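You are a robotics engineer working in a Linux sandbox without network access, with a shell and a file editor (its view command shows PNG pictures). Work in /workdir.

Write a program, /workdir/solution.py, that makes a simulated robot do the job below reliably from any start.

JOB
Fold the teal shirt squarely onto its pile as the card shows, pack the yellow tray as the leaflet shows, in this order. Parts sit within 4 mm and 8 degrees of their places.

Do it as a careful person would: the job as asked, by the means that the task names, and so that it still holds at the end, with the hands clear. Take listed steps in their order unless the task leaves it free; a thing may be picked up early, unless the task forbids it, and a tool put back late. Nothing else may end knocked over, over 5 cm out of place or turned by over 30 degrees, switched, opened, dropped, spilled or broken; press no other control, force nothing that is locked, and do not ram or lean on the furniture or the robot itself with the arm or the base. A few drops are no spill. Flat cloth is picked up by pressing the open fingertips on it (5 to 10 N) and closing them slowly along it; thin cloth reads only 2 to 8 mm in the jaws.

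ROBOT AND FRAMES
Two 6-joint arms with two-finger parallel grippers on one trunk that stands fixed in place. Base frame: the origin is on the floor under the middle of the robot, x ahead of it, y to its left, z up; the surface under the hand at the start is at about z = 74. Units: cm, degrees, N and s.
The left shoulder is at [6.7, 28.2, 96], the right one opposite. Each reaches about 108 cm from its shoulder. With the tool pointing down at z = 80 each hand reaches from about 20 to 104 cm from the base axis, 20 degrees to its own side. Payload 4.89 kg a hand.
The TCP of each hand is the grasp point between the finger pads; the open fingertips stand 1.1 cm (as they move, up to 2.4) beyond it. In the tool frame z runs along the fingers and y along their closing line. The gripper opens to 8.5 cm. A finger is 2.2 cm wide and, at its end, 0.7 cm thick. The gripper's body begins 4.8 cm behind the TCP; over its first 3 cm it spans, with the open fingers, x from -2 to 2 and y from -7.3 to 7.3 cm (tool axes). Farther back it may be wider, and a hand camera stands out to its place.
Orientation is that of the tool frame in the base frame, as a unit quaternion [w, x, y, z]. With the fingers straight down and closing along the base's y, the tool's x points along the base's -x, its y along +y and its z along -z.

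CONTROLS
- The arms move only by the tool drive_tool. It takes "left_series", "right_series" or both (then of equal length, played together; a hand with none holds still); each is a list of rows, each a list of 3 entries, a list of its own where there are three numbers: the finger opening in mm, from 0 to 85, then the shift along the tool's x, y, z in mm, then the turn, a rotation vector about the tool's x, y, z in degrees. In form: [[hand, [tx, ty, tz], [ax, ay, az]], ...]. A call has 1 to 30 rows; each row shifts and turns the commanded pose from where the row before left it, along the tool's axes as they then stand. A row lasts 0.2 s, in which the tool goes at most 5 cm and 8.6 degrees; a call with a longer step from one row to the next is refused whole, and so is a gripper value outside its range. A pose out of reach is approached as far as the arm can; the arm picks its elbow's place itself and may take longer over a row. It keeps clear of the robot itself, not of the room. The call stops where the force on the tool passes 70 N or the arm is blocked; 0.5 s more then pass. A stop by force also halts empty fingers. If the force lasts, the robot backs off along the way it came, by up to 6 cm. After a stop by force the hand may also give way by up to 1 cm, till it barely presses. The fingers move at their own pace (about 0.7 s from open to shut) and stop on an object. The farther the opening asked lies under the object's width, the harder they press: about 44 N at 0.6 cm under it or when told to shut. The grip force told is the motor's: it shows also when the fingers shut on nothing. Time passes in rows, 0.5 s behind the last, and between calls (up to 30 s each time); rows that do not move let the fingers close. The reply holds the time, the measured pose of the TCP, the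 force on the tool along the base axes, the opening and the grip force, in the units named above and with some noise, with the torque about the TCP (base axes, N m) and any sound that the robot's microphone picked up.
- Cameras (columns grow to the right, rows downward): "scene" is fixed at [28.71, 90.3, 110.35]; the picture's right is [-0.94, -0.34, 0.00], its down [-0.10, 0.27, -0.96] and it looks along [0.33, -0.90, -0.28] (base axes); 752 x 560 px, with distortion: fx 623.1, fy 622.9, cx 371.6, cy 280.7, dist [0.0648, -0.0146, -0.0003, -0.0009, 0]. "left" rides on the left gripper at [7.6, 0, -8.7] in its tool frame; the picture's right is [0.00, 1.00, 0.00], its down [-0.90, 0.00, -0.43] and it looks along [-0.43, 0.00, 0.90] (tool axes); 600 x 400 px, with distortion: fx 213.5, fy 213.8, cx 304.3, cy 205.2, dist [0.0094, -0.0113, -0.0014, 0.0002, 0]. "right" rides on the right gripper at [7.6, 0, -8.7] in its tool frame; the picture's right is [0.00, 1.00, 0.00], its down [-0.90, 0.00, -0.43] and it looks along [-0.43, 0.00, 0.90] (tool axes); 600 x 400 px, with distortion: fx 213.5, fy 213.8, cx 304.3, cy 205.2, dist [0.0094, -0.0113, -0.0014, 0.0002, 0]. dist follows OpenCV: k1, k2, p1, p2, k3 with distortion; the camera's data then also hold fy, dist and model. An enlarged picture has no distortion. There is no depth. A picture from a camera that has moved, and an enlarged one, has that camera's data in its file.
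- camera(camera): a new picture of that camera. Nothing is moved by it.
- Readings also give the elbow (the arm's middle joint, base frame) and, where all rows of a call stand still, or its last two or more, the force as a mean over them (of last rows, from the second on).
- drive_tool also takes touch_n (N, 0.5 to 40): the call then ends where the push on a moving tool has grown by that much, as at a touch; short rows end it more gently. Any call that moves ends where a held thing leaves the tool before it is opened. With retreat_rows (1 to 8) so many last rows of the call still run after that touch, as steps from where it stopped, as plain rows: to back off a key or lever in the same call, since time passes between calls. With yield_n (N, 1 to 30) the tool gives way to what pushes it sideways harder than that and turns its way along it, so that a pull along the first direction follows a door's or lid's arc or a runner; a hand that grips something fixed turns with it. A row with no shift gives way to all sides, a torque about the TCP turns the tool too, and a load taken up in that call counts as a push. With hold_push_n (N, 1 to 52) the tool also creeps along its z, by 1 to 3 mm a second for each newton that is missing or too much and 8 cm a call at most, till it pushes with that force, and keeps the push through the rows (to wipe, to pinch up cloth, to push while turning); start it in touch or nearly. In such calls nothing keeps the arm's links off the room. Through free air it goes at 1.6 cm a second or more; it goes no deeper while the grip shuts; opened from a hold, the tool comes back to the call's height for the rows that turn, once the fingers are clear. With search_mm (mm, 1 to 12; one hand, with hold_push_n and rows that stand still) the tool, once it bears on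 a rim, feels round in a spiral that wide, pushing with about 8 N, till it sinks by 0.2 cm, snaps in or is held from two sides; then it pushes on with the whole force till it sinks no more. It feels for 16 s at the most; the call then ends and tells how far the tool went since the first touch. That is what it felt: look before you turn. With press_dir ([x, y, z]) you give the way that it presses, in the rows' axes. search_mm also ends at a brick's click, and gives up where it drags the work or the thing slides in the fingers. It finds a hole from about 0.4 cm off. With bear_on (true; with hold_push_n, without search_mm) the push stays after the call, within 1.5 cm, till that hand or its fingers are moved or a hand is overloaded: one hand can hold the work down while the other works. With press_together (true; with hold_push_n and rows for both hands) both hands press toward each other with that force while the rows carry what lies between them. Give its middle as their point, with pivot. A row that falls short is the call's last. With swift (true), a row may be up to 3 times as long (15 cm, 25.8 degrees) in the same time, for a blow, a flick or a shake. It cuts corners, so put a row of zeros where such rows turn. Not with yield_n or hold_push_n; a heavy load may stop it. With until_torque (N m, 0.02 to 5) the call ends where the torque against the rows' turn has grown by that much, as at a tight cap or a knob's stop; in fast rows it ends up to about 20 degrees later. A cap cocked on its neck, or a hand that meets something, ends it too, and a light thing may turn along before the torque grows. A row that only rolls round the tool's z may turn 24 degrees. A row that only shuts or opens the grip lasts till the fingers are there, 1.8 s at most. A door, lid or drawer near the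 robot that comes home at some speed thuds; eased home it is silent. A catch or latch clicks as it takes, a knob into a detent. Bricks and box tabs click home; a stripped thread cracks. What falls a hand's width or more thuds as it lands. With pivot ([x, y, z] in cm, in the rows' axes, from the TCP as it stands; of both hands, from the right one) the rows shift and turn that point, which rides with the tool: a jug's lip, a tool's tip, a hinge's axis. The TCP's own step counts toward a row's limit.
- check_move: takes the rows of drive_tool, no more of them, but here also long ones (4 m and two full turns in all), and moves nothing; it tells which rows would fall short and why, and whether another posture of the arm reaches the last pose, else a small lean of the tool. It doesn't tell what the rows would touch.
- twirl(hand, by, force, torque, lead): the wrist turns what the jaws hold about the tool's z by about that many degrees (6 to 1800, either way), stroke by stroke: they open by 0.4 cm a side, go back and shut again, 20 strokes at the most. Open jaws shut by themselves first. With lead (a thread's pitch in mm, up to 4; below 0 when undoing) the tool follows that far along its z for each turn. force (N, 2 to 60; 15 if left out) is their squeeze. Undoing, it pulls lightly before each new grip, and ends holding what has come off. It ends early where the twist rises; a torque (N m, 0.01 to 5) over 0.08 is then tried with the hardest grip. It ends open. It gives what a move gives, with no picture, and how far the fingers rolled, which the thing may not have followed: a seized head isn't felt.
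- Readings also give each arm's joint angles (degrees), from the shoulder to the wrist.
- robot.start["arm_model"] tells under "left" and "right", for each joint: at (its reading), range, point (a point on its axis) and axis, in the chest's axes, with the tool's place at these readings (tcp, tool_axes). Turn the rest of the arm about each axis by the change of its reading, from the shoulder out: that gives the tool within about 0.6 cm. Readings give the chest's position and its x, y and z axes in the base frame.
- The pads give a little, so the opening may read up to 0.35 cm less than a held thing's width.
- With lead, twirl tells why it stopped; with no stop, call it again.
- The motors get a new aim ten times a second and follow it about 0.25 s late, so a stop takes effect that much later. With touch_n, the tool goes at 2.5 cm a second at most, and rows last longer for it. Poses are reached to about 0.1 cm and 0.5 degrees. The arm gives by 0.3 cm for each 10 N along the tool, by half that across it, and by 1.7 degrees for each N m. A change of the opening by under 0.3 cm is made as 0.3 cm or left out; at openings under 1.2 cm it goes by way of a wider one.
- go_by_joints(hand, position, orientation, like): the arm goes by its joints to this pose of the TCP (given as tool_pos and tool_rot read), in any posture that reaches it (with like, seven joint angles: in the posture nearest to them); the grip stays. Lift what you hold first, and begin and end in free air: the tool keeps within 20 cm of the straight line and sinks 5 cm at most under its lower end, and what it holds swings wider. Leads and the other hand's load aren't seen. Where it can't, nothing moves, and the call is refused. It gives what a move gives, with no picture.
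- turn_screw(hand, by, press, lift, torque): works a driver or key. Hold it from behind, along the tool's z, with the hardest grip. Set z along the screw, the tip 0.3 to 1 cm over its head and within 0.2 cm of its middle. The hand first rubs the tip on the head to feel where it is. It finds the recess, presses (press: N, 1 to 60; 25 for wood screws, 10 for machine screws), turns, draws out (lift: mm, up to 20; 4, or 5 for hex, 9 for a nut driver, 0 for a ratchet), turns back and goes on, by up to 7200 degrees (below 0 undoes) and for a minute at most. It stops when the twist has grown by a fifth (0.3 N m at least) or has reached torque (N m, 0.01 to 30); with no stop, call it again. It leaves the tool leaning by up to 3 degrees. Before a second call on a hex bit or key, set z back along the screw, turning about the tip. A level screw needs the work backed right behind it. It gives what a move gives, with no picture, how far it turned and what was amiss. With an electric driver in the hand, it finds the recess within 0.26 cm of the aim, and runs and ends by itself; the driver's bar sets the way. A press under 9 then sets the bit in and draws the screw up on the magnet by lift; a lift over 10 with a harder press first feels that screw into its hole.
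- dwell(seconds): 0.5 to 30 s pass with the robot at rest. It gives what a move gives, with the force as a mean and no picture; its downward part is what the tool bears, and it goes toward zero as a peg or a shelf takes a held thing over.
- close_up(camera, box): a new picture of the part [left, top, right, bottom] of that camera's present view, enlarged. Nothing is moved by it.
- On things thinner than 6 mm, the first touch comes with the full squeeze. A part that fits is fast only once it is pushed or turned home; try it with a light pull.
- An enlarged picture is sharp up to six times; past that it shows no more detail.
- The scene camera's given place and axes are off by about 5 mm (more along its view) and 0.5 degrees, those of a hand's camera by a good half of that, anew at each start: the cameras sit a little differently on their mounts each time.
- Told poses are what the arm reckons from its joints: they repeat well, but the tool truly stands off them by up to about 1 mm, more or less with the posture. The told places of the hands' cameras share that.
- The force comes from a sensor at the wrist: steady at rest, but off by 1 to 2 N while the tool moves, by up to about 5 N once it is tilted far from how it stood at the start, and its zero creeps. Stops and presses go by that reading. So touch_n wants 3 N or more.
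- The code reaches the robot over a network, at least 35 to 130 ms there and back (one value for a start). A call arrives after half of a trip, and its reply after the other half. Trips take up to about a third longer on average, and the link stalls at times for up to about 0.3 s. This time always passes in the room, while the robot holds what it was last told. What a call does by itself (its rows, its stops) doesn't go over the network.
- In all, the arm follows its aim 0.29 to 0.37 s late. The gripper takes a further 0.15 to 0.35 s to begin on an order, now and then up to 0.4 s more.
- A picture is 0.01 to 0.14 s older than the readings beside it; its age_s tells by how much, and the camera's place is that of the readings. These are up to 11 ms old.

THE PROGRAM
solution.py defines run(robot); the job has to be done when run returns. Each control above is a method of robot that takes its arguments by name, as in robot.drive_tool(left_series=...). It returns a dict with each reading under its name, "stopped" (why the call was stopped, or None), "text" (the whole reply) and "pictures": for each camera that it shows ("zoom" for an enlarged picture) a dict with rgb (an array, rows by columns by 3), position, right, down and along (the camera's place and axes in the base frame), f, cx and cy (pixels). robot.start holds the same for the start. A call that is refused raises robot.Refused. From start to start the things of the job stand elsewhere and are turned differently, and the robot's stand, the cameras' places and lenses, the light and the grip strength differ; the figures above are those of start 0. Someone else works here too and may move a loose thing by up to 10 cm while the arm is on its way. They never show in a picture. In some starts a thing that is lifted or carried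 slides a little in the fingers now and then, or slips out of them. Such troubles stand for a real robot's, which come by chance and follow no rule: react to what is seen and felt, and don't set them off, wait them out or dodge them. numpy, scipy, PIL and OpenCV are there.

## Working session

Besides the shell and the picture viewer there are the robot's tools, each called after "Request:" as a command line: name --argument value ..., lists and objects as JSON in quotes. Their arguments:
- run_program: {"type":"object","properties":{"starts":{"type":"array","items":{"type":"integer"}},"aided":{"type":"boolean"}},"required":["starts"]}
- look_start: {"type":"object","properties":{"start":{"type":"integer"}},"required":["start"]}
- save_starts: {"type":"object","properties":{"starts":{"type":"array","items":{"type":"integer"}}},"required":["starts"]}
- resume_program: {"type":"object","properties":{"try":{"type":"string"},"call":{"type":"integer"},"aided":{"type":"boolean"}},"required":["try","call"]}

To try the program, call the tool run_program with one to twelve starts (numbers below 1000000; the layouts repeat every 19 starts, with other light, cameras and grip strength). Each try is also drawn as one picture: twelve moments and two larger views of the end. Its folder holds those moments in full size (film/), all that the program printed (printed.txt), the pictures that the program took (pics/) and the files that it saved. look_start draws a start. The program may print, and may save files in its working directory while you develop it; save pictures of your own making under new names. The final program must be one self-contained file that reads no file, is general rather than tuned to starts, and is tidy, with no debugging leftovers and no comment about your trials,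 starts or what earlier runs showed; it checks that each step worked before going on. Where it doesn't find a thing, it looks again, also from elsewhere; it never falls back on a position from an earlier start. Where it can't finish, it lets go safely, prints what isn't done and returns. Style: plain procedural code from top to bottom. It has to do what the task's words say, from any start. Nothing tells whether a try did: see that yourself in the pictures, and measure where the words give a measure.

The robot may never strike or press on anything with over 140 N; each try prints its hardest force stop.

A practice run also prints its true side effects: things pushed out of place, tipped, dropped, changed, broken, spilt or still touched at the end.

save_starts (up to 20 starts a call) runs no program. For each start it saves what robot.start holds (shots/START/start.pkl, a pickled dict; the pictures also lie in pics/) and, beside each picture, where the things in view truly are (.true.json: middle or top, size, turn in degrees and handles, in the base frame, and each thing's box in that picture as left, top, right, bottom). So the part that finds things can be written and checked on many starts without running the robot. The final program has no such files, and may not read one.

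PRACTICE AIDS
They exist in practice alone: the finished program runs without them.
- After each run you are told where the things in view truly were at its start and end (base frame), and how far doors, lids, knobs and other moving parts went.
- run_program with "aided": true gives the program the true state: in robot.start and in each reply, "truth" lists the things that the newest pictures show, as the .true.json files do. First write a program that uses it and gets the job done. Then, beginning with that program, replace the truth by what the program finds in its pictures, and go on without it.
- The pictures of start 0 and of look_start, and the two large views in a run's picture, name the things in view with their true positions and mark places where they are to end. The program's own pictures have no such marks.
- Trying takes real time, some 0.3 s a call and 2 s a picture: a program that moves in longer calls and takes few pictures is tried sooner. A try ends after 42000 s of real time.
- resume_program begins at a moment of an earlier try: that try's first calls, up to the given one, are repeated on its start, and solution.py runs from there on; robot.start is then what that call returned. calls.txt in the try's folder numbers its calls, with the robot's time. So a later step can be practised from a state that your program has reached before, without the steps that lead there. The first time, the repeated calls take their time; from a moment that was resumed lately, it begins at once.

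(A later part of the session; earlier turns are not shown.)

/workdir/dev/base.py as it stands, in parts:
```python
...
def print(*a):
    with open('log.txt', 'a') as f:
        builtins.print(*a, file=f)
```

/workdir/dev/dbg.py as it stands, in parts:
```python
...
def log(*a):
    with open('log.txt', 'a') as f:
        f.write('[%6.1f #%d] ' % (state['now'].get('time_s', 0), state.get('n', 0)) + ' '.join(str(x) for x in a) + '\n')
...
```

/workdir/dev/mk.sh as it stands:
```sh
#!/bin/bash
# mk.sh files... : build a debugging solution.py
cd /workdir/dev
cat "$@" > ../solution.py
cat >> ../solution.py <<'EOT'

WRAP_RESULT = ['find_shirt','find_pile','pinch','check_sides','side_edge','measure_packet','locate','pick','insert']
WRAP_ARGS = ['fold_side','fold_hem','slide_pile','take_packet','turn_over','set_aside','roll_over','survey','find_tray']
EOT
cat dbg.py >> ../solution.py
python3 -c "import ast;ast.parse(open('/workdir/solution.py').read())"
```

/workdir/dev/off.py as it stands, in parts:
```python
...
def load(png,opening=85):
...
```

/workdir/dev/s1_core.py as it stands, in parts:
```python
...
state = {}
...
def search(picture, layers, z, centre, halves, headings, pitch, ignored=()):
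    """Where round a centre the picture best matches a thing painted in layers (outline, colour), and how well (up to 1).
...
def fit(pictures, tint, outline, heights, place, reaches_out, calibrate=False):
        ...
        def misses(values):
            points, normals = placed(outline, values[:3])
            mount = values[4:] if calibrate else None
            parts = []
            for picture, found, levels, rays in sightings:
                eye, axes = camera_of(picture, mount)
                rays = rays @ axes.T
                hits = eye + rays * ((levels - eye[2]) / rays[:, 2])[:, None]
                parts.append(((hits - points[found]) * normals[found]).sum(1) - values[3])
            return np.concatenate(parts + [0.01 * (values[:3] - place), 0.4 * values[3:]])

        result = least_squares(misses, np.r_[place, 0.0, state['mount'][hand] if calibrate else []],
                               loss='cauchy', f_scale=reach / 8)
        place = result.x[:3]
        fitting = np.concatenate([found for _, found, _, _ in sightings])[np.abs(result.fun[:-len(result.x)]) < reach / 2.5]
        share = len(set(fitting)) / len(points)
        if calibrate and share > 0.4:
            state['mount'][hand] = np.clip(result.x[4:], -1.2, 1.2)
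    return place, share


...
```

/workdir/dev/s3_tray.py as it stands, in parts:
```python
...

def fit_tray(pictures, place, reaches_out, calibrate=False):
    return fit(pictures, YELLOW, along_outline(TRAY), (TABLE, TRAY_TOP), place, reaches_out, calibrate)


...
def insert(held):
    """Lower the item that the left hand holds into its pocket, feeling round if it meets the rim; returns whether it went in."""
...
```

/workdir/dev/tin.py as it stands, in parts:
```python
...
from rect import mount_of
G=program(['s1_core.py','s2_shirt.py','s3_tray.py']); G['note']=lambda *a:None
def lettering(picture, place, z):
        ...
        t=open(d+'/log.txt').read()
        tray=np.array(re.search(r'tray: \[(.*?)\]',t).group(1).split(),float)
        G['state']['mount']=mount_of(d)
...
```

```bash
cd /workdir/dev; cat s4_run.py; cat dbg.py; cat off.py rect.py; ls /workdir/runs | tail -15; ls /workdir/runs/037_*266*
```

```text
# ----------------------------------------------------------------- the job

def take_stock():
    """Find everything, and clear the places where the fingers have to pinch the shirt."""
    withdraw(*HANDS)
    shirt = state['things']['shirt'] = find_shirt()
    state['table'] = np.r_[shirt[:2], 0.0]
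    find_pile(point(shirt, -10.0, -39.0))
    find_tray()
    survey()
    note('things', state['things'])
    for name in ITEMS:
        retrying(make_room_step, name)


def run(robot):
    state.update(robot=robot, now=dict(robot.start), grip={hand: OPEN for hand in HANDS},
                 mount={hand: np.zeros(6) for hand in HANDS}, things={}, packed=[], troubled=set())
    folded = False
    try:
        take_stock()
        fold_shirt()
        folded = True
        pack_tray()
    except (RuntimeError, robot.Refused) as trouble:
        undone = ['the shirt on its pile'] * (not folded) + [f'the {name} in the tray' for name in ITEMS if name not in state['packed']]
        print(f'Stopped: {trouble}. Not done: {", ".join(undone) or "the last check of the tray"}.')
    try:
        let_go()
        withdraw(*HANDS)
    except (RuntimeError, robot.Refused) as trouble:
        print(f'The hands could not be taken back: {trouble}.')


# ---- debug tail
import traceback, functools, time as _time
np.set_printoptions(precision=2, suppress=True, linewidth=200)
_LOG = []
def log(*a):
    with open('log.txt', 'a') as f:
        f.write('[%6.1f #%d] ' % (state['now'].get('time_s', 0), state.get('n', 0)) + ' '.join(str(x) for x in a) + '\n')
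def _short(x):
    if isinstance(x, dict):
        return '{pic}' if 'rgb' in x else '{' + ', '.join(f'{k}: {_short(v)}' for k, v in x.items() if k not in ('axes', 'face')) + '}'
    if isinstance(x, (list, tuple)):
        return '(' + ', '.join(_short(v) for v in x[:8]) + ')'
    if isinstance(x, np.ndarray):
        return str(x) if x.size < 9 else '[..]'
    if isinstance(x, float):
        return '%.2f' % x
    return str(x)[:30]
def note(*a): log(*[_short(x) if not isinstance(x, str) else x for x in a])
def _wrap(name, args=False):
    f = globals()[name]
    @functools.wraps(f)
    def g(*a, **k):
        if args: log('>', name, _short(a))
        t = _time.process_time()
        r = f(*a, **k)
        log('<', name, _short(r), 'open %.1f %.1f' % (opening_of('left'), opening_of('right')), 'cpu %.1f' % (_time.process_time() - t))
        return r
    globals()[name] = g
_call = call
def call(control, **arguments):
    reply = _call(control, **arguments)
    state['n'] = state.get('n', 0) + 1
    extra = [l for l in reply['text'].split('\n') if l and not l.startswith(('time_s', 'left_', 'right_', 'chest', 'left joints allow', 'right joints allow'))]
    if control != 'camera' and (extra or reply['stopped']): log('NOTE', (reply['stopped'] or '')[:90], [e[:160] for e in extra if e != reply['stopped']])
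    if control == 'camera': log('picture', arguments)
    elif globals().get('VERBOSE'): log('      ', control, [(reply.get(h + '_opening'), reply.get(h + '_finger_force')) for h in HANDS])
    return reply
for _n in WRAP_RESULT:
    if _n in globals(): _wrap(_n)
for _n in WRAP_ARGS:
    if _n in globals(): _wrap(_n, True)
if globals().get('DROPS'):
    _carry = carry
    def carry(held, place):
        rng = state.setdefault('rng', np.random.default_rng(int(abs(state['robot'].start['right_tool_pos'][0] * 1000 + state['robot'].start['pictures']['left']['rgb'].sum()) + DROPS * 1000)))
        count = state.setdefault('drops', {})
        if rng.random() > DROPS or count.get(held['name'], 0) >= 1 or held['hand'] == 'right' and rng.random() < 0.6:
            return _carry(held, place)
        count[held['name']] = 1
        hand = held['hand']; position, axes = pose(hand)
        goal = bringing(held, place, TABLE + 4.7)
        rows = rows_along(subdivided({hand: [(np.r_[position[:2], goal[0][2]], axes, goal[2]), goal] + [goal] * 3}, 3.6)[hand])
        k = int(rng.integers(1, len(rows) - 3))
        for r in rows[k:]: r[0] += 14
        rows = rows[:k + 3]
        if hand == 'left' and held['name'] != 'sock roll' and rng.random() < TUMBLE and not count.get('tumbled', 0) > 2:
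            count['tumbled'] = count.get('tumbled', 0) + 1
            call('drive_tool', **{hand + '_series': rows[:k]})
            p, a = pose(hand)
            tilt = turn([0, 1, 0], 55) if is_round(held['name']) else turn([1, 0, 0], 52 * np.sign(a[1, 1] * (1 if p[1] > 10 else -1) + 1e-6))
            p = np.r_[p[:2], TABLE + 8.5]
            drive({hand: [(p, a, state['grip'][hand]), (p, a @ tilt, state['grip'][hand])]})
            rows = [[rows[-1][0], [0, 0, 0], [0, 0, 0]]] * 3
        call('drive_tool', **{hand + '_series': rows}); state['grip'][hand] = rows[-1][0]
        call('dwell', seconds=2); photograph(hand)
        log('DROP', held['name'], 'row', k, pose(hand)[0], [(x['centre'], x['tilt']) for x in state['now'].get('truth', []) if x['name'] == held['name']])
        raise RuntimeError('dropped on purpose')
_run = run
def run(robot):
    try:
        _run(robot)
    except Exception as e:
        log(traceback.format_exc()); print('EXC', repr(e)[:200])
    log('mount', state['mount'])
def _shirt_truth(name):
    f = globals()[name]
    def g(*a):
        r = None
        try:
            r = f(*a)
            return r
        finally:
            T = state['now'].get('truth', [])
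            sh = [t for t in T if t['name'] == 'teal sports shirt']; pl = sorted([t for t in T if t['name'].startswith('folded')], key=lambda t: -t['centre'][2])
            if sh:
                if name == 'check_stack' and pl: o, yaw, z = pl[0]['centre'], pl[0]['yaw'] + 90, 78.2
                else: o, yaw, z = point(a[0] if r is None else r, 11, 0), a[0][2], 74.0
                loc = lambda p: ((np.array(p) - [o[0], o[1], z]) @ turn(UP, yaw)).round(1).tolist()
                c = sorted([loc(p) for p in sh[0]['corners']], key=lambda p: (p[0] < 0, p[1] < 0))
                log('SHIRT', name, 'top %.1f' % (sh[0]['top_z'] - z), 'mid', loc(sh[0]['centre']), 'corners', c, 'own', [loc(p) for p in sh[0]['own_corners']], 'neck', loc(sh[0]['neck']))
    globals()[name] = g
for _n in ('measure_packet', 'check_stack'):
    if _n in globals(): _shirt_truth(_n)
"""offline access to the program's functions"""
import json, cv2, numpy as np, pickle, glob, sys
np.set_printoptions(precision=2, suppress=True, linewidth=200)
def program(files):
    G={}
    exec(''.join(open('/workdir/dev/'+f).read() for f in files),G)
    G['state'].update(mount={h:np.zeros(6) for h in ('left','right')})
    return G
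def load(png,opening=85):
    j=json.load(open(png[:-4]+'.json'))
    pic={k:(np.array(v) if isinstance(v,list) else v) for k,v in j.items()}
    pic['rgb']=cv2.imread(png)[:,:,::-1].astype(np.float32)
    pic['hand']='left' if 'left' in png.split('/')[-1] else 'right'
    C=np.column_stack([pic['right'],pic['down'],pic['along']])
    s,c=0.43/np.hypot(.43,.9),0.9/np.hypot(.43,.9)
    M=np.column_stack([[0,1,0],[-c,0,-s],[-s,0,c]])
    R=C@M.T
    pic['tool']=(pic['position']-R@[7.6,0,-8.7],R); pic['opening']=opening
    return pic
"""rect.py out run:start:x,y,yaw[:index] ... rectified views of the pile with the true outline"""
import sys,re; sys.path.insert(0,'/workdir/dev')
from off import *
G=program(['s1_core.py','s2_shirt.py'])
def mount_of(d):
    t=open(d+'/log.txt').read(); m=re.findall(r"mount \{'left': array\(\[(.*?)\]\), 'right': array\(\[(.*?)\]\)",t)[-1]
    return {h:np.array([float(x) for x in v.split(',')]) for h,v in zip(('left','right'),m)}
def view(png,place,z,half=16,pitch=0.07,box=(11.45,9.45)):
    pic=load(png); pts=G['grid'](place,half,half,z,pitch)
    im=np.nan_to_num(G['sample'](pic,pts))[::-1,::-1,::-1].astype(np.uint8).copy()
    im=np.clip(im*1.3,0,255).astype(np.uint8)
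    n=im.shape[0]; px=lambda u,v:(int(round(n-1-(v+half)/pitch)),int(round(n-1-(u+half)/pitch)))
    if box:
        cv2.rectangle(im,px(*box),px(-box[0],-box[1]),(0,0,255),1)
        for k in range(-15,16): cv2.line(im,px(k,half),px(k,half-.4),(0,0,0),1); cv2.line(im,px(-half,k),px(-half+.4,k),(0,0,0),1)
    return im
def tile(ims,cols):
    while len(ims)%cols: ims.append(ims[0]*0)
    return np.vstack([np.hstack(ims[k:k+cols]) for k in range(0,len(ims),cols)])
if __name__=='__main__':
    ims=[]
    for a in sys.argv[2:]:
        run,st,pl,*i=a.split(':'); d=f'/workdir/runs/{run}_start{st}'
        G['state']['mount']=mount_of(d); x,y,yaw=map(float,pl.split(','))
        png=sorted(glob.glob(d+'/pics/*right.png'))[int(i[0]) if i else -1]
        im=view(png,(x,y,yaw+90),79.3); cv2.putText(im,st,(4,16),0,.6,(0,0,255),1); ims.append(im)
    cv2.imwrite(sys.argv[1],tile(ims,4))
034_start252
035_start252
036_start252
037_start266
037_start268
037_start269
037_start270
037_start274
037_start275
037_start276
037_start277
037_start278
037_start282
037_start283
037_start284
calls.txt
film
film.png
log.txt
pics
printed.txt
solution.py
```

```bash
cd /workdir; grep -v picture runs/037_start266/log.txt | cut -c1-260 | sed -n '1,12p'; echo ...; grep -v picture runs/037_start266/log.txt | cut -c1-220 | tail -130
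```

```text
[  15.1 #11] < find_shirt [ 62.34 -15.06   0.12] open 85.1 85.1 cpu 0.4
[  19.5 #15] < find_pile [ 51.85 -58.62  11.7 ] open 85.1 85.1 cpu 0.3
[  19.5 #15] > find_tray ()
[  34.5 #26] < find_tray None open 85.1 85.1 cpu 0.7
[  34.5 #26] > survey ()
[  52.6 #39] < survey None open 85.1 85.1 cpu 7.2
[  52.6 #39] things {shirt: [ 62.34 -15.06   0.12], pile: [ 51.85 -58.62  11.7 ], tray: [ 47.62  21.14 268.78], whistle box: [ 73.94 -67.76 -20.  ], lace packet: [ 82.04 -56.66  40.  ], swim cap box: [64.04 42.04 40.  ], pin tin: [62.84 26.14  0.  ], wristband
[  64.5 #42] inspect sock roll [ 68.74  17.04 -90.  ] 0.92 [ 68.77  17.08 -94.94] 1.00
[  64.5 #42] < locate ([ 68.77  17.08 -94.94], flat) open 85.1 85.1 cpu 0.2
[  68.5 #44] hover [  0.     0.   174.94] 0.89
[  73.2 #46] grip 46.00 4.70
[  75.0 #49] follow sock roll 0.00 1.00
...
[ 348.3 #151] inspect whistle box [ 74.54   2.84 -20.  ] 0.75 [ 74.4    2.99 -21.43] 1.00
[ 348.3 #151] < locate ([ 74.4    2.99 -21.43], flat) open 85.1 85.1 cpu 0.2
[ 350.2 #153] hover [-0.3  -0.    1.43] 0.76
[ 354.8 #155] grip 33.40 5.20
[ 358.8 #158] follow whistle box 0.00 0.99
[ 363.1 #161] NOTE stopped in row 4 (left hand): the force on the tool changed by as much as was asked; the c []
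[ 363.1 #161] short 1.05
[ 364.1 #163] follow whistle box 0.70 0.71
[ 364.1 #163] < insert False open 33.4 85.1 cpu 0.1
[ 367.9 #164] NOTE stopped in row 14 (left hand): the held thing left the tool; the commanded pose is now the []
[ 367.9 #164] trouble the whistle box slipped out of the fingers
[ 373.3 #169] inspect whistle box [58.99  7.51  0.  ] 0.64 [58.92  7.39  2.49] 1.00
[ 373.3 #169] < locate ([58.92  7.39  2.49], flat) open 85.1 85.1 cpu 0.8
[ 379.6 #172] grip 33.80 4.00
[ 383.1 #175] follow whistle box 0.00 0.97
[ 388.2 #178] NOTE stopped in row 7 (left hand): the force on the tool changed by as much as was asked; the c []
[ 388.2 #178] short 0.37
[ 389.2 #180] follow whistle box 0.05 0.71
[ 392.7 #182] NOTE stopped in row 7 (left hand): the force on the tool changed by as much as was asked; the c []
[ 392.7 #182] short 0.29
[ 394.9 #183] < insert True open 40.3 85.1 cpu 0.1
[ 399.4 #185] NOTE stopped in row 9 (left hand): the force on the tool changed by as much as was asked; the c []
[ 399.4 #185] proud whistle box -0.08
[ 403.6 #188] sits whistle box [-0. -0.] 0.00 0.65
[ 408.4 #191] inspect lace packet [ 82.54 -56.76  40.  ] 0.81 [ 82.5  -56.68  41.  ] 1.00
[ 408.4 #191] < locate ([ 82.5  -56.68  41.  ], flat) open 85.1 85.1 cpu 0.2
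[ 410.8 #193] hover [ 0.  0. -1.] 0.77
[ 415.1 #195] grip 35.70 5.00
[ 420.1 #198] follow lace packet 0.00 1.00
[ 423.6 #200] NOTE stopped in row 9 (right hand): the force on the tool changed by as much as was asked; the  []
[ 426.4 #201] < set_aside None open 85.1 51.3 cpu 0.2
[ 432.9 #204] inspect lace packet [78.24  2.84 40.  ] 0.72 [78.37  2.93 40.73] 1.00
[ 432.9 #204] < locate ([78.37  2.93 40.73], flat) open 85.1 85.1 cpu 0.1
[ 435.2 #206] hover [-0.3   0.   -0.73] 0.75
[ 439.6 #208] grip 35.70 5.80
[ 442.9 #211] follow lace packet 0.00 0.98
[ 448.0 #214] NOTE stopped in row 7 (left hand): the force on the tool changed by as much as was asked; the c []
[ 448.0 #214] short 0.38
[ 449.0 #216] follow lace packet -0.55 0.75
[ 449.0 #216] < insert False open 35.7 85.1 cpu 0.1
[ 451.6 #218] follow lace packet -0.55 0.71
[ 455.3 #220] NOTE stopped in row 10 (left hand): the force on the tool changed by as much as was asked; the  []
[ 458.1 #221] < set_aside None open 52.4 85.1 cpu 0.2
[ 461.8 #225] inspect lace packet [52.54 36.84 40.  ] 0.70 [52.39 36.77 40.72] 1.00
[ 461.8 #225] < locate ([52.39 36.77 40.72], flat) open 85.1 85.1 cpu 0.2
[ 464.1 #227] hover [-0.3   0.   -0.72] 0.76
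[ 468.7 #229] grip 35.70 4.10
[ 471.3 #232] follow lace packet 0.45 0.98
[ 476.4 #235] NOTE stopped in row 7 (left hand): the force on the tool changed by as much as was asked; the c []
[ 476.4 #235] short 0.35
[ 477.4 #237] follow lace packet -0.05 0.73
[ 480.9 #239] short 0.10
[ 483.1 #240] < insert True open 42.6 85.1 cpu 0.1
[ 487.6 #242] NOTE stopped in row 9 (left hand): the force on the tool changed by as much as was asked; the c []
[ 487.6 #242] proud lace packet -0.06
[ 491.8 #245] sits lace packet [-0.3 -0. ] 0.00 0.57
[ 494.0 #247] inspect swim cap box [64.24 42.24 40.  ] 0.70 [64.11 42.21 37.47] 1.00
[ 494.0 #247] < locate ([64.11 42.21 37.47], flat) open 85.1 85.1 cpu 0.2
[ 496.3 #249] hover [-0.3   0.    2.53] 0.79
[ 501.1 #251] grip 47.50 4.50
[ 504.2 #254] follow swim cap box 0.00 0.97
[ 509.3 #257] NOTE stopped in row 7 (left hand): the force on the tool changed by as much as was asked; the c []
[ 509.3 #257] short 0.38
[ 510.3 #259] follow swim cap box -0.30 0.69
[ 510.3 #259] < insert False open 47.5 85.1 cpu 0.1
[ 513.0 #261] follow swim cap box -0.30 0.68
[ 516.8 #263] NOTE stopped in row 10 (left hand): the force on the tool changed by as much as was asked; the  []
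[ 519.7 #264] < set_aside None open 63.1 85.1 cpu 0.2
[ 523.3 #268] inspect swim cap box [48.24  2.84 40.  ] 0.68 [48.36  2.82 37.45] 1.00
[ 523.3 #268] < locate ([48.36  2.82 37.45], flat) open 85.1 85.1 cpu 0.2
[ 525.7 #270] hover [-0.3   0.    2.55] 0.79
[ 530.3 #272] grip 47.50 6.10
[ 533.1 #275] follow swim cap box 0.00 0.98
[ 538.1 #278] NOTE stopped in row 7 (left hand): the force on the tool changed by as much as was asked; the c []
[ 538.1 #278] short 0.39
[ 539.1 #280] follow swim cap box -0.15 0.64
[ 539.1 #280] < insert False open 47.5 85.1 cpu 0.1
[ 542.1 #282] follow swim cap box -0.20 0.61
[ 546.0 #284] NOTE stopped in row 10 (left hand): the force on the tool changed by as much as was asked; the  []
[ 549.0 #285] < set_aside None open 63.8 85.1 cpu 0.2
[ 552.6 #289] inspect swim cap box [48.24  2.84 40.  ] 0.69 [48.37  2.88 37.36] 1.00
[ 552.6 #289] < locate ([48.37  2.88 37.36], flat) open 84.7 85.1 cpu 0.2
[ 554.9 #291] hover [-0.3   0.    2.64] 0.80
[ 559.4 #293] grip 47.50 5.80
[ 562.2 #296] follow swim cap box 0.25 0.97
[ 567.7 #299] NOTE stopped in row 7 (left hand): the force on the tool changed by as much as was asked; the c []
[ 567.7 #299] short 0.06
[ 570.4 #300] < insert True open 54.3 85.1 cpu 0.1
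[ 574.1 #302] NOTE stopped in row 9 (left hand): the force on the tool changed by as much as was asked; the c []
[ 574.1 #302] proud swim cap box -0.07
[ 578.4 #305] sits swim cap box [-0. -0.] 0.00 0.75
[ 580.2 #307] inspect pin tin [63.34 26.34  0.  ] 0.88 [63.27 26.19 -0.  ] 1.00
[ 580.2 #307] lettering 0.20389333 False
[ 580.2 #307] < locate ([ 63.27  26.19 145.59], flat) open 85.1 85.1 cpu 0.0
[ 582.5 #309] hover [  -0.3    -0.   -145.59] 0.89
[ 587.5 #311] grip 38.00 17.60
[ 591.9 #314] follow pin tin 0.00 0.98
[ 597.4 #317] NOTE stopped in row 7 (left hand): the force on the tool changed by as much as was asked; the c []
[ 597.4 #317] short 0.05
[ 599.4 #318] < insert True open 44.8 85.1 cpu 0.0
[ 603.5 #320] NOTE stopped in row 9 (left hand): the force on the tool changed by as much as was asked; the c []
[ 603.5 #320] proud pin tin -0.05
[ 607.7 #323] sits pin tin [ 0.  -0.3] 1.01 0.86
[ 610.4 #325] inspect wristband [74.44 30.84  0.  ] 0.84 [74.28 30.76  0.  ] 1.00
[ 610.4 #325] < locate ([ 74.28  30.76 268.64], flat) open 85.1 85.1 cpu 0.0
[ 612.0 #327] hover [  -0.3    -0.   -268.64] 0.88
[ 616.4 #329] grip 44.10 5.30
[ 620.0 #332] follow wristband 0.05 0.95
[ 625.1 #335] short 0.04
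[ 627.4 #336] < insert True open 51.7 85.1 cpu 0.0
[ 631.8 #338] NOTE stopped in row 9 (left hand): the force on the tool changed by as much as was asked; the c []
[ 631.8 #338] proud wristband -0.06
[ 635.1 #341] sits wristband [0.3 0.3] 0.00 0.87
[ 637.2 #343] inspect sock roll [ 70.24  18.84 -90.  ] 0.90 [ 70.4   18.92 -94.97] 1.00
[ 637.2 #343] < locate ([ 70.4   18.92 -94.97], flat) open 85.1 85.1 cpu 0.2
[ 640.5 #345] hover [  0.     0.3  174.97] 0.89
[ 645.1 #347] grip 46.00 4.50
[ 648.3 #350] follow sock roll 0.00 1.00
[ 653.5 #353] short 0.09
[ 655.6 #354] < insert True open 53.6 85.1 cpu 0.0
[ 660.1 #356] NOTE stopped in row 9 (left hand): the force on the tool changed by as much as was asked; the c []
[ 660.1 #356] proud sock roll -0.05
[ 664.3 #359] sits sock roll [ 0.3 -0. ] 0.00 0.89
[ 665.5 #361] sits whistle box [ 0. -0.] 0.00 0.63
[ 665.5 #361] sits lace packet [-0.3 -0. ] 0.00 0.59
[ 665.5 #361] sits swim cap box [-0. -0.] 0.00 0.76
[ 665.5 #361] sits pin tin [ 0.  -0.3] 1.10 0.85
[ 665.5 #361] sits wristband [0.3 0.3] 0.00 0.81
[ 665.5 #361] sits sock roll [ 0.3 -0. ] 0.00 0.90
[ 667.7 #362] mount {'left': array([-0.09,  0.01, -1.2 , -0.31,  0.09, -0.03]), 'right': array([-0.07,  0.31,  0.44,  0.25,  0.08, -0.06])}
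```

```bash
cd /workdir; for d in runs/037_*; do echo $d $(grep -c 'short' $d/log.txt) $(tail -1 $d/log.txt | cut -c1-200); done; ls runs/037_start266/pics | head -30
```

```text
runs/037_start266 12 [ 667.7 #362] mount {'left': array([-0.09, 0.01, -1.2 , -0.31, 0.09, -0.03]), 'right': array([-0.07, 0.31, 0.44, 0.25, 0.08, -0.06])}
runs/037_start268 6 [ 485.7 #254] mount {'left': array([-0.04, -0.46, 0.41, -0.08, 0.6 , 0.17]), 'right': array([-0.23, 0.19, 0.46, 0.13, 0.2 , -0.25])}
runs/037_start269 6 [ 444.0 #242] mount {'left': array([-0.36, -0.16, 0.48, -0.2 , 0.28, -0. ]), 'right': array([-0.3 , 0.23, 0.39, 0.31, 0.09, -0.42])}
runs/037_start270 6 [ 527.9 #270] mount {'left': array([-0.07, -0.12, -0.07, 0.3 , 0.22, -0.02]), 'right': array([ 0.26, 0.45, 0.21, 0.11, 0.2 , -0.45])}
runs/037_start274 6 [ 523.0 #262] mount {'left': array([-0.04, -0.08, -0.64, 0.13, 0.09, 0.08]), 'right': array([ 0.07, 0.09, 0.14, 0.01, 0. , -0.04])}
runs/037_start275 6 [ 503.5 #265] mount {'left': array([-0.07, 0.05, 0.24, 0.27, -0.12, 0.21]), 'right': array([-0.54, -0.09, 0.19, 0.08, -0.05, 0.07])}
runs/037_start276 6 [ 590.4 #293] mount {'left': array([ 0.1 , 0.04, -0.05, 0.11, -0.07, 0.08]), 'right': array([ 0.22, 0.09, 0.35, 0.07, 0.08, -0.33])}
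runs/037_start277 6 [ 494.0 #264] mount {'left': array([-0.05, 0.12, 0.3 , -0.14, -0.02, 0.08]), 'right': array([-0.3 , 0.3 , -0.28, 0.34, -0.1 , -0.16])}
runs/037_start278 6 [ 444.3 #244] mount {'left': array([-0.03, 0.18, 0.09, -0.46, -0.06, 0.54]), 'right': array([-0.16, 0.2 , 0.14, -0.18, 0.33, 0.36])}
runs/037_start282 6 [ 503.0 #268] mount {'left': array([-0.06, -0.13, 0.03, -0.01, -0.08, 0.2 ]), 'right': array([-0.06, 0.12, 0.34, 0.07, 0.11, 0.33])}
runs/037_start283 6 [ 536.5 #270] mount {'left': array([ 0.03, -0.06, -0.55, -0.01, 0.02, -0.19]), 'right': array([ 0.07, 0.05, 0.24, -0. , -0.01, -0.31])}
runs/037_start284 7 [ 545.4 #269] mount {'left': array([ 0.39, 0.16, 0.01, -0.27, -0.06, 0.08]), 'right': array([-0.03, -0.04, 0.19, 0.23, -0.27, -0.04])}
000_left.json
000_left.png
000_right.json
000_right.png
000_scene.json
000_scene.png
003_right.json
003_right.png
006_right.json
006_right.png
008_right.json
008_right.png
010_right.json
010_right.png
013_right.json
013_right.png
015_right.json
015_right.png
017_right.json
017_right.png
021_left.json
021_left.png
024_left.json
024_left.png
026_left.json
026_left.png
028_left.json
028_left.png
031_left.json
031_left.png
```

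```bash
cd /workdir; cat > dev/cal266.py <<'EOF'
import sys; sys.path.insert(0,'/workdir/dev')
from off import *
import re
src=''.join(open('/workdir/dev/'+f).read() for f in ['s1_core.py','s2_shirt.py','s3_tray.py'])
for clip,w in ((1.2,'0.4'),(3,'0.4'),(3,'np.r_[0.4, 0.4, 0.4, 0.15, 0.4, 0.4, 0.4][:len(values) - 3]')):
    G={'note':lambda *a:None}
    exec(src.replace('-1.2, 1.2)','-%g, %g)'%(clip,clip)).replace('0.4 * values[3:]',w+' * values[3:]').replace("        place = result.x[:3]\n","        place = result.x[:3]; state['x']=result.x; state['rms']=np.std(result.fun)\n"),G)
    print(clip,w)
    for st,tr in ((266,(47.6,21.1,269)),(274,None),(283,None),(284,None),(268,None)):
        d=f'/workdir/runs/037_start{st}'
        if tr is None:
            t=open(d+'/log.txt').read(); tr=[float(x) for x in re.search(r'tray: \[(.*?)\]',t).group(1).split()]
        G['state'].update(mount={h:np.zeros(6) for h in ('left','right')})
        L=sorted(glob.glob(d+'/pics/*left.png'))
        pics=[load(p) for p in L[2:6]]
        place,share=G['fit_tray'](pics,np.array(tr,float),(1.6,0.8))
        place,share=G['fit_tray'](pics,place,(1.2,0.6,0.5),True)
        print(st,G['state']['x'],round(share,2),round(G['state']['rms'],3))
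EOF
python3 dev/cal266.py
```

```text
1.2 0.4
266 [ 47.62  21.14 268.79   0.    -0.09   0.01  -1.6   -0.3    0.09  -0.03] 1.0 0.041
274 [ 65.23  41.73 212.44  -0.02  -0.05  -0.09  -0.64   0.12   0.09   0.09] 1.0 0.071
283 [ 68.27  39.95 147.24  -0.05   0.03  -0.06  -0.55  -0.02   0.02  -0.2 ] 1.0 0.032
284 [62.45 36.66  9.27 -0.04  0.39  0.16  0.01 -0.28 -0.06  0.09] 1.0 0.027
268 [ 61.94  47.56 349.53   0.    -0.04  -0.46   0.41  -0.08   0.6    0.17] 1.0 0.033
3 0.4
266 [ 47.62  21.14 268.79   0.01  -0.09   0.01  -1.61  -0.3    0.1   -0.03] 1.0 0.042
274 [ 65.23  41.73 212.44  -0.02  -0.05  -0.09  -0.64   0.12   0.09   0.09] 1.0 0.071
283 [ 68.27  39.95 147.24  -0.05   0.03  -0.06  -0.55  -0.02   0.02  -0.2 ] 1.0 0.032
284 [62.45 36.66  9.27 -0.04  0.39  0.16  0.01 -0.28 -0.06  0.09] 1.0 0.027
268 [ 61.94  47.56 349.53   0.    -0.04  -0.46   0.41  -0.08   0.6    0.17] 1.0 0.033
3 np.r_[0.4, 0.4, 0.4, 0.15, 0.4, 0.4, 0.4][:len(values) - 3]
266 [ 47.62  21.14 268.8    0.01  -0.09   0.    -1.61  -0.31   0.09  -0.04] 1.0 0.027
274 [ 65.23  41.73 212.45  -0.02  -0.04  -0.09  -0.64   0.12   0.09   0.08] 1.0 0.07
283 [ 68.27  39.95 147.24  -0.05   0.03  -0.06  -0.55  -0.02   0.02  -0.2 ] 1.0 0.03
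284 [62.45 36.66  9.27 -0.04  0.39  0.16  0.01 -0.28 -0.06  0.09] 1.0 0.027
268 [ 61.94  47.55 349.5    0.    -0.04  -0.46   0.41  -0.07   0.59   0.19] 1.0 0.032
```

```bash
cd /workdir/dev; sed -i 's/np.clip(result.x\[4:\], -1.2, 1.2)/np.clip(result.x[4:], -2.5, 2.5)/' s1_core.py; grep -n 'np.clip(result' s1_core.py; ./mk.sh s1_core.py s2_shirt.py s3_tray.py s4_run.py; cat stack.py lg.py
```

```text
355:            state['mount'][hand] = np.clip(result.x[4:], -2.5, 2.5)
"""stack.py RUN [starts]: rectified check_stack pictures -> tmp/m.png"""
import sys,re; sys.path.insert(0,'/workdir/dev')
from rect import *
from pics import picmap
runs=[f'/workdir/runs/{sys.argv[1]}_start{s}' for s in sys.argv[2:]] or sorted(glob.glob(f'/workdir/runs/{sys.argv[1]}_*'))
ims=[]
for d in runs:
    t=open(d+'/log.txt').read()
    m=re.search(r'> turn_over \(\[.*?\], \[(.*?)\]\)',t)
    c=re.findall(r'#(\d+)\] stack',t)
    if not m or not c: continue
    pile=np.array(m.group(1).split(),float)
    G['state']['mount']=mount_of(d)
    centre=np.r_[G['point'](pile,-0.3,0)[:2],pile[2]]
    im=view(picmap(d)[int(c[-1])],centre,79.3,half=15,pitch=0.1); cv2.putText(im,d.split('start')[-1],(4,16),0,.6,(0,0,255),1); ims.append(im)
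cv2.imwrite('/workdir/tmp/m.png',tile(ims,min(len(ims),6)))
import sys,glob,re
# lg.py RUN [starts] : the lines of the logs that need attention
runs=[f'/workdir/runs/{sys.argv[1]}_start{s}' for s in sys.argv[2:]] or sorted(glob.glob(f'/workdir/runs/{sys.argv[1]}_*'))
for r in runs:
    print('==',r.split('/')[-1])
    for l in open(r+'/log.txt'):
        l=l.rstrip(); t=l[8:170]; w=l.split()
        if '] follow' in l:
            if abs(float(w[-2]))>0.06 or float(w[-1])<0.7: print(t)
        elif '] short' in l:
            if float(w[-1])>0.16: print(t)
        elif '] proud' in l:
            if abs(float(w[-1]))>0.15: print(t)
        elif '] sits' in l:
            if float(w[-1])<0.42 or abs(float(w[-2]))>2.5: print(t)
        elif '] hover' in l:
            v=re.search(r'\[([^\[\]]*)\] [\d.]+$',l).group(1).split()
            if float(w[-1])<0.35 or float(v[0])**2+float(v[1])**2>0.8: print(t)
        elif '] inspect' in l:
            if float(w[-1])<0.65: print(t)
        elif '< locate' in l and 'flat' not in l: print(t[:56])
        elif '] stack' in l or '] back' in l or '> roll_over' in l or '< check_stack False' in l: print(t[:80])
        elif '] grip' in l:
            if float(w[-1])<3 or float(w[-1])>22: print(t)
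        elif '] lettering' in l:
            if float(w[-2])<0.17: print(t)
        elif any(k in l for k in ('trouble','DROP','left the tool','Error','out of reach','passes','blocked')) and 'on purpose' not in l: print(t)
        elif '> find_tray' in l and float(l[1:7])>40: print(t)
        elif '< pinch False' in l: print(t)
```

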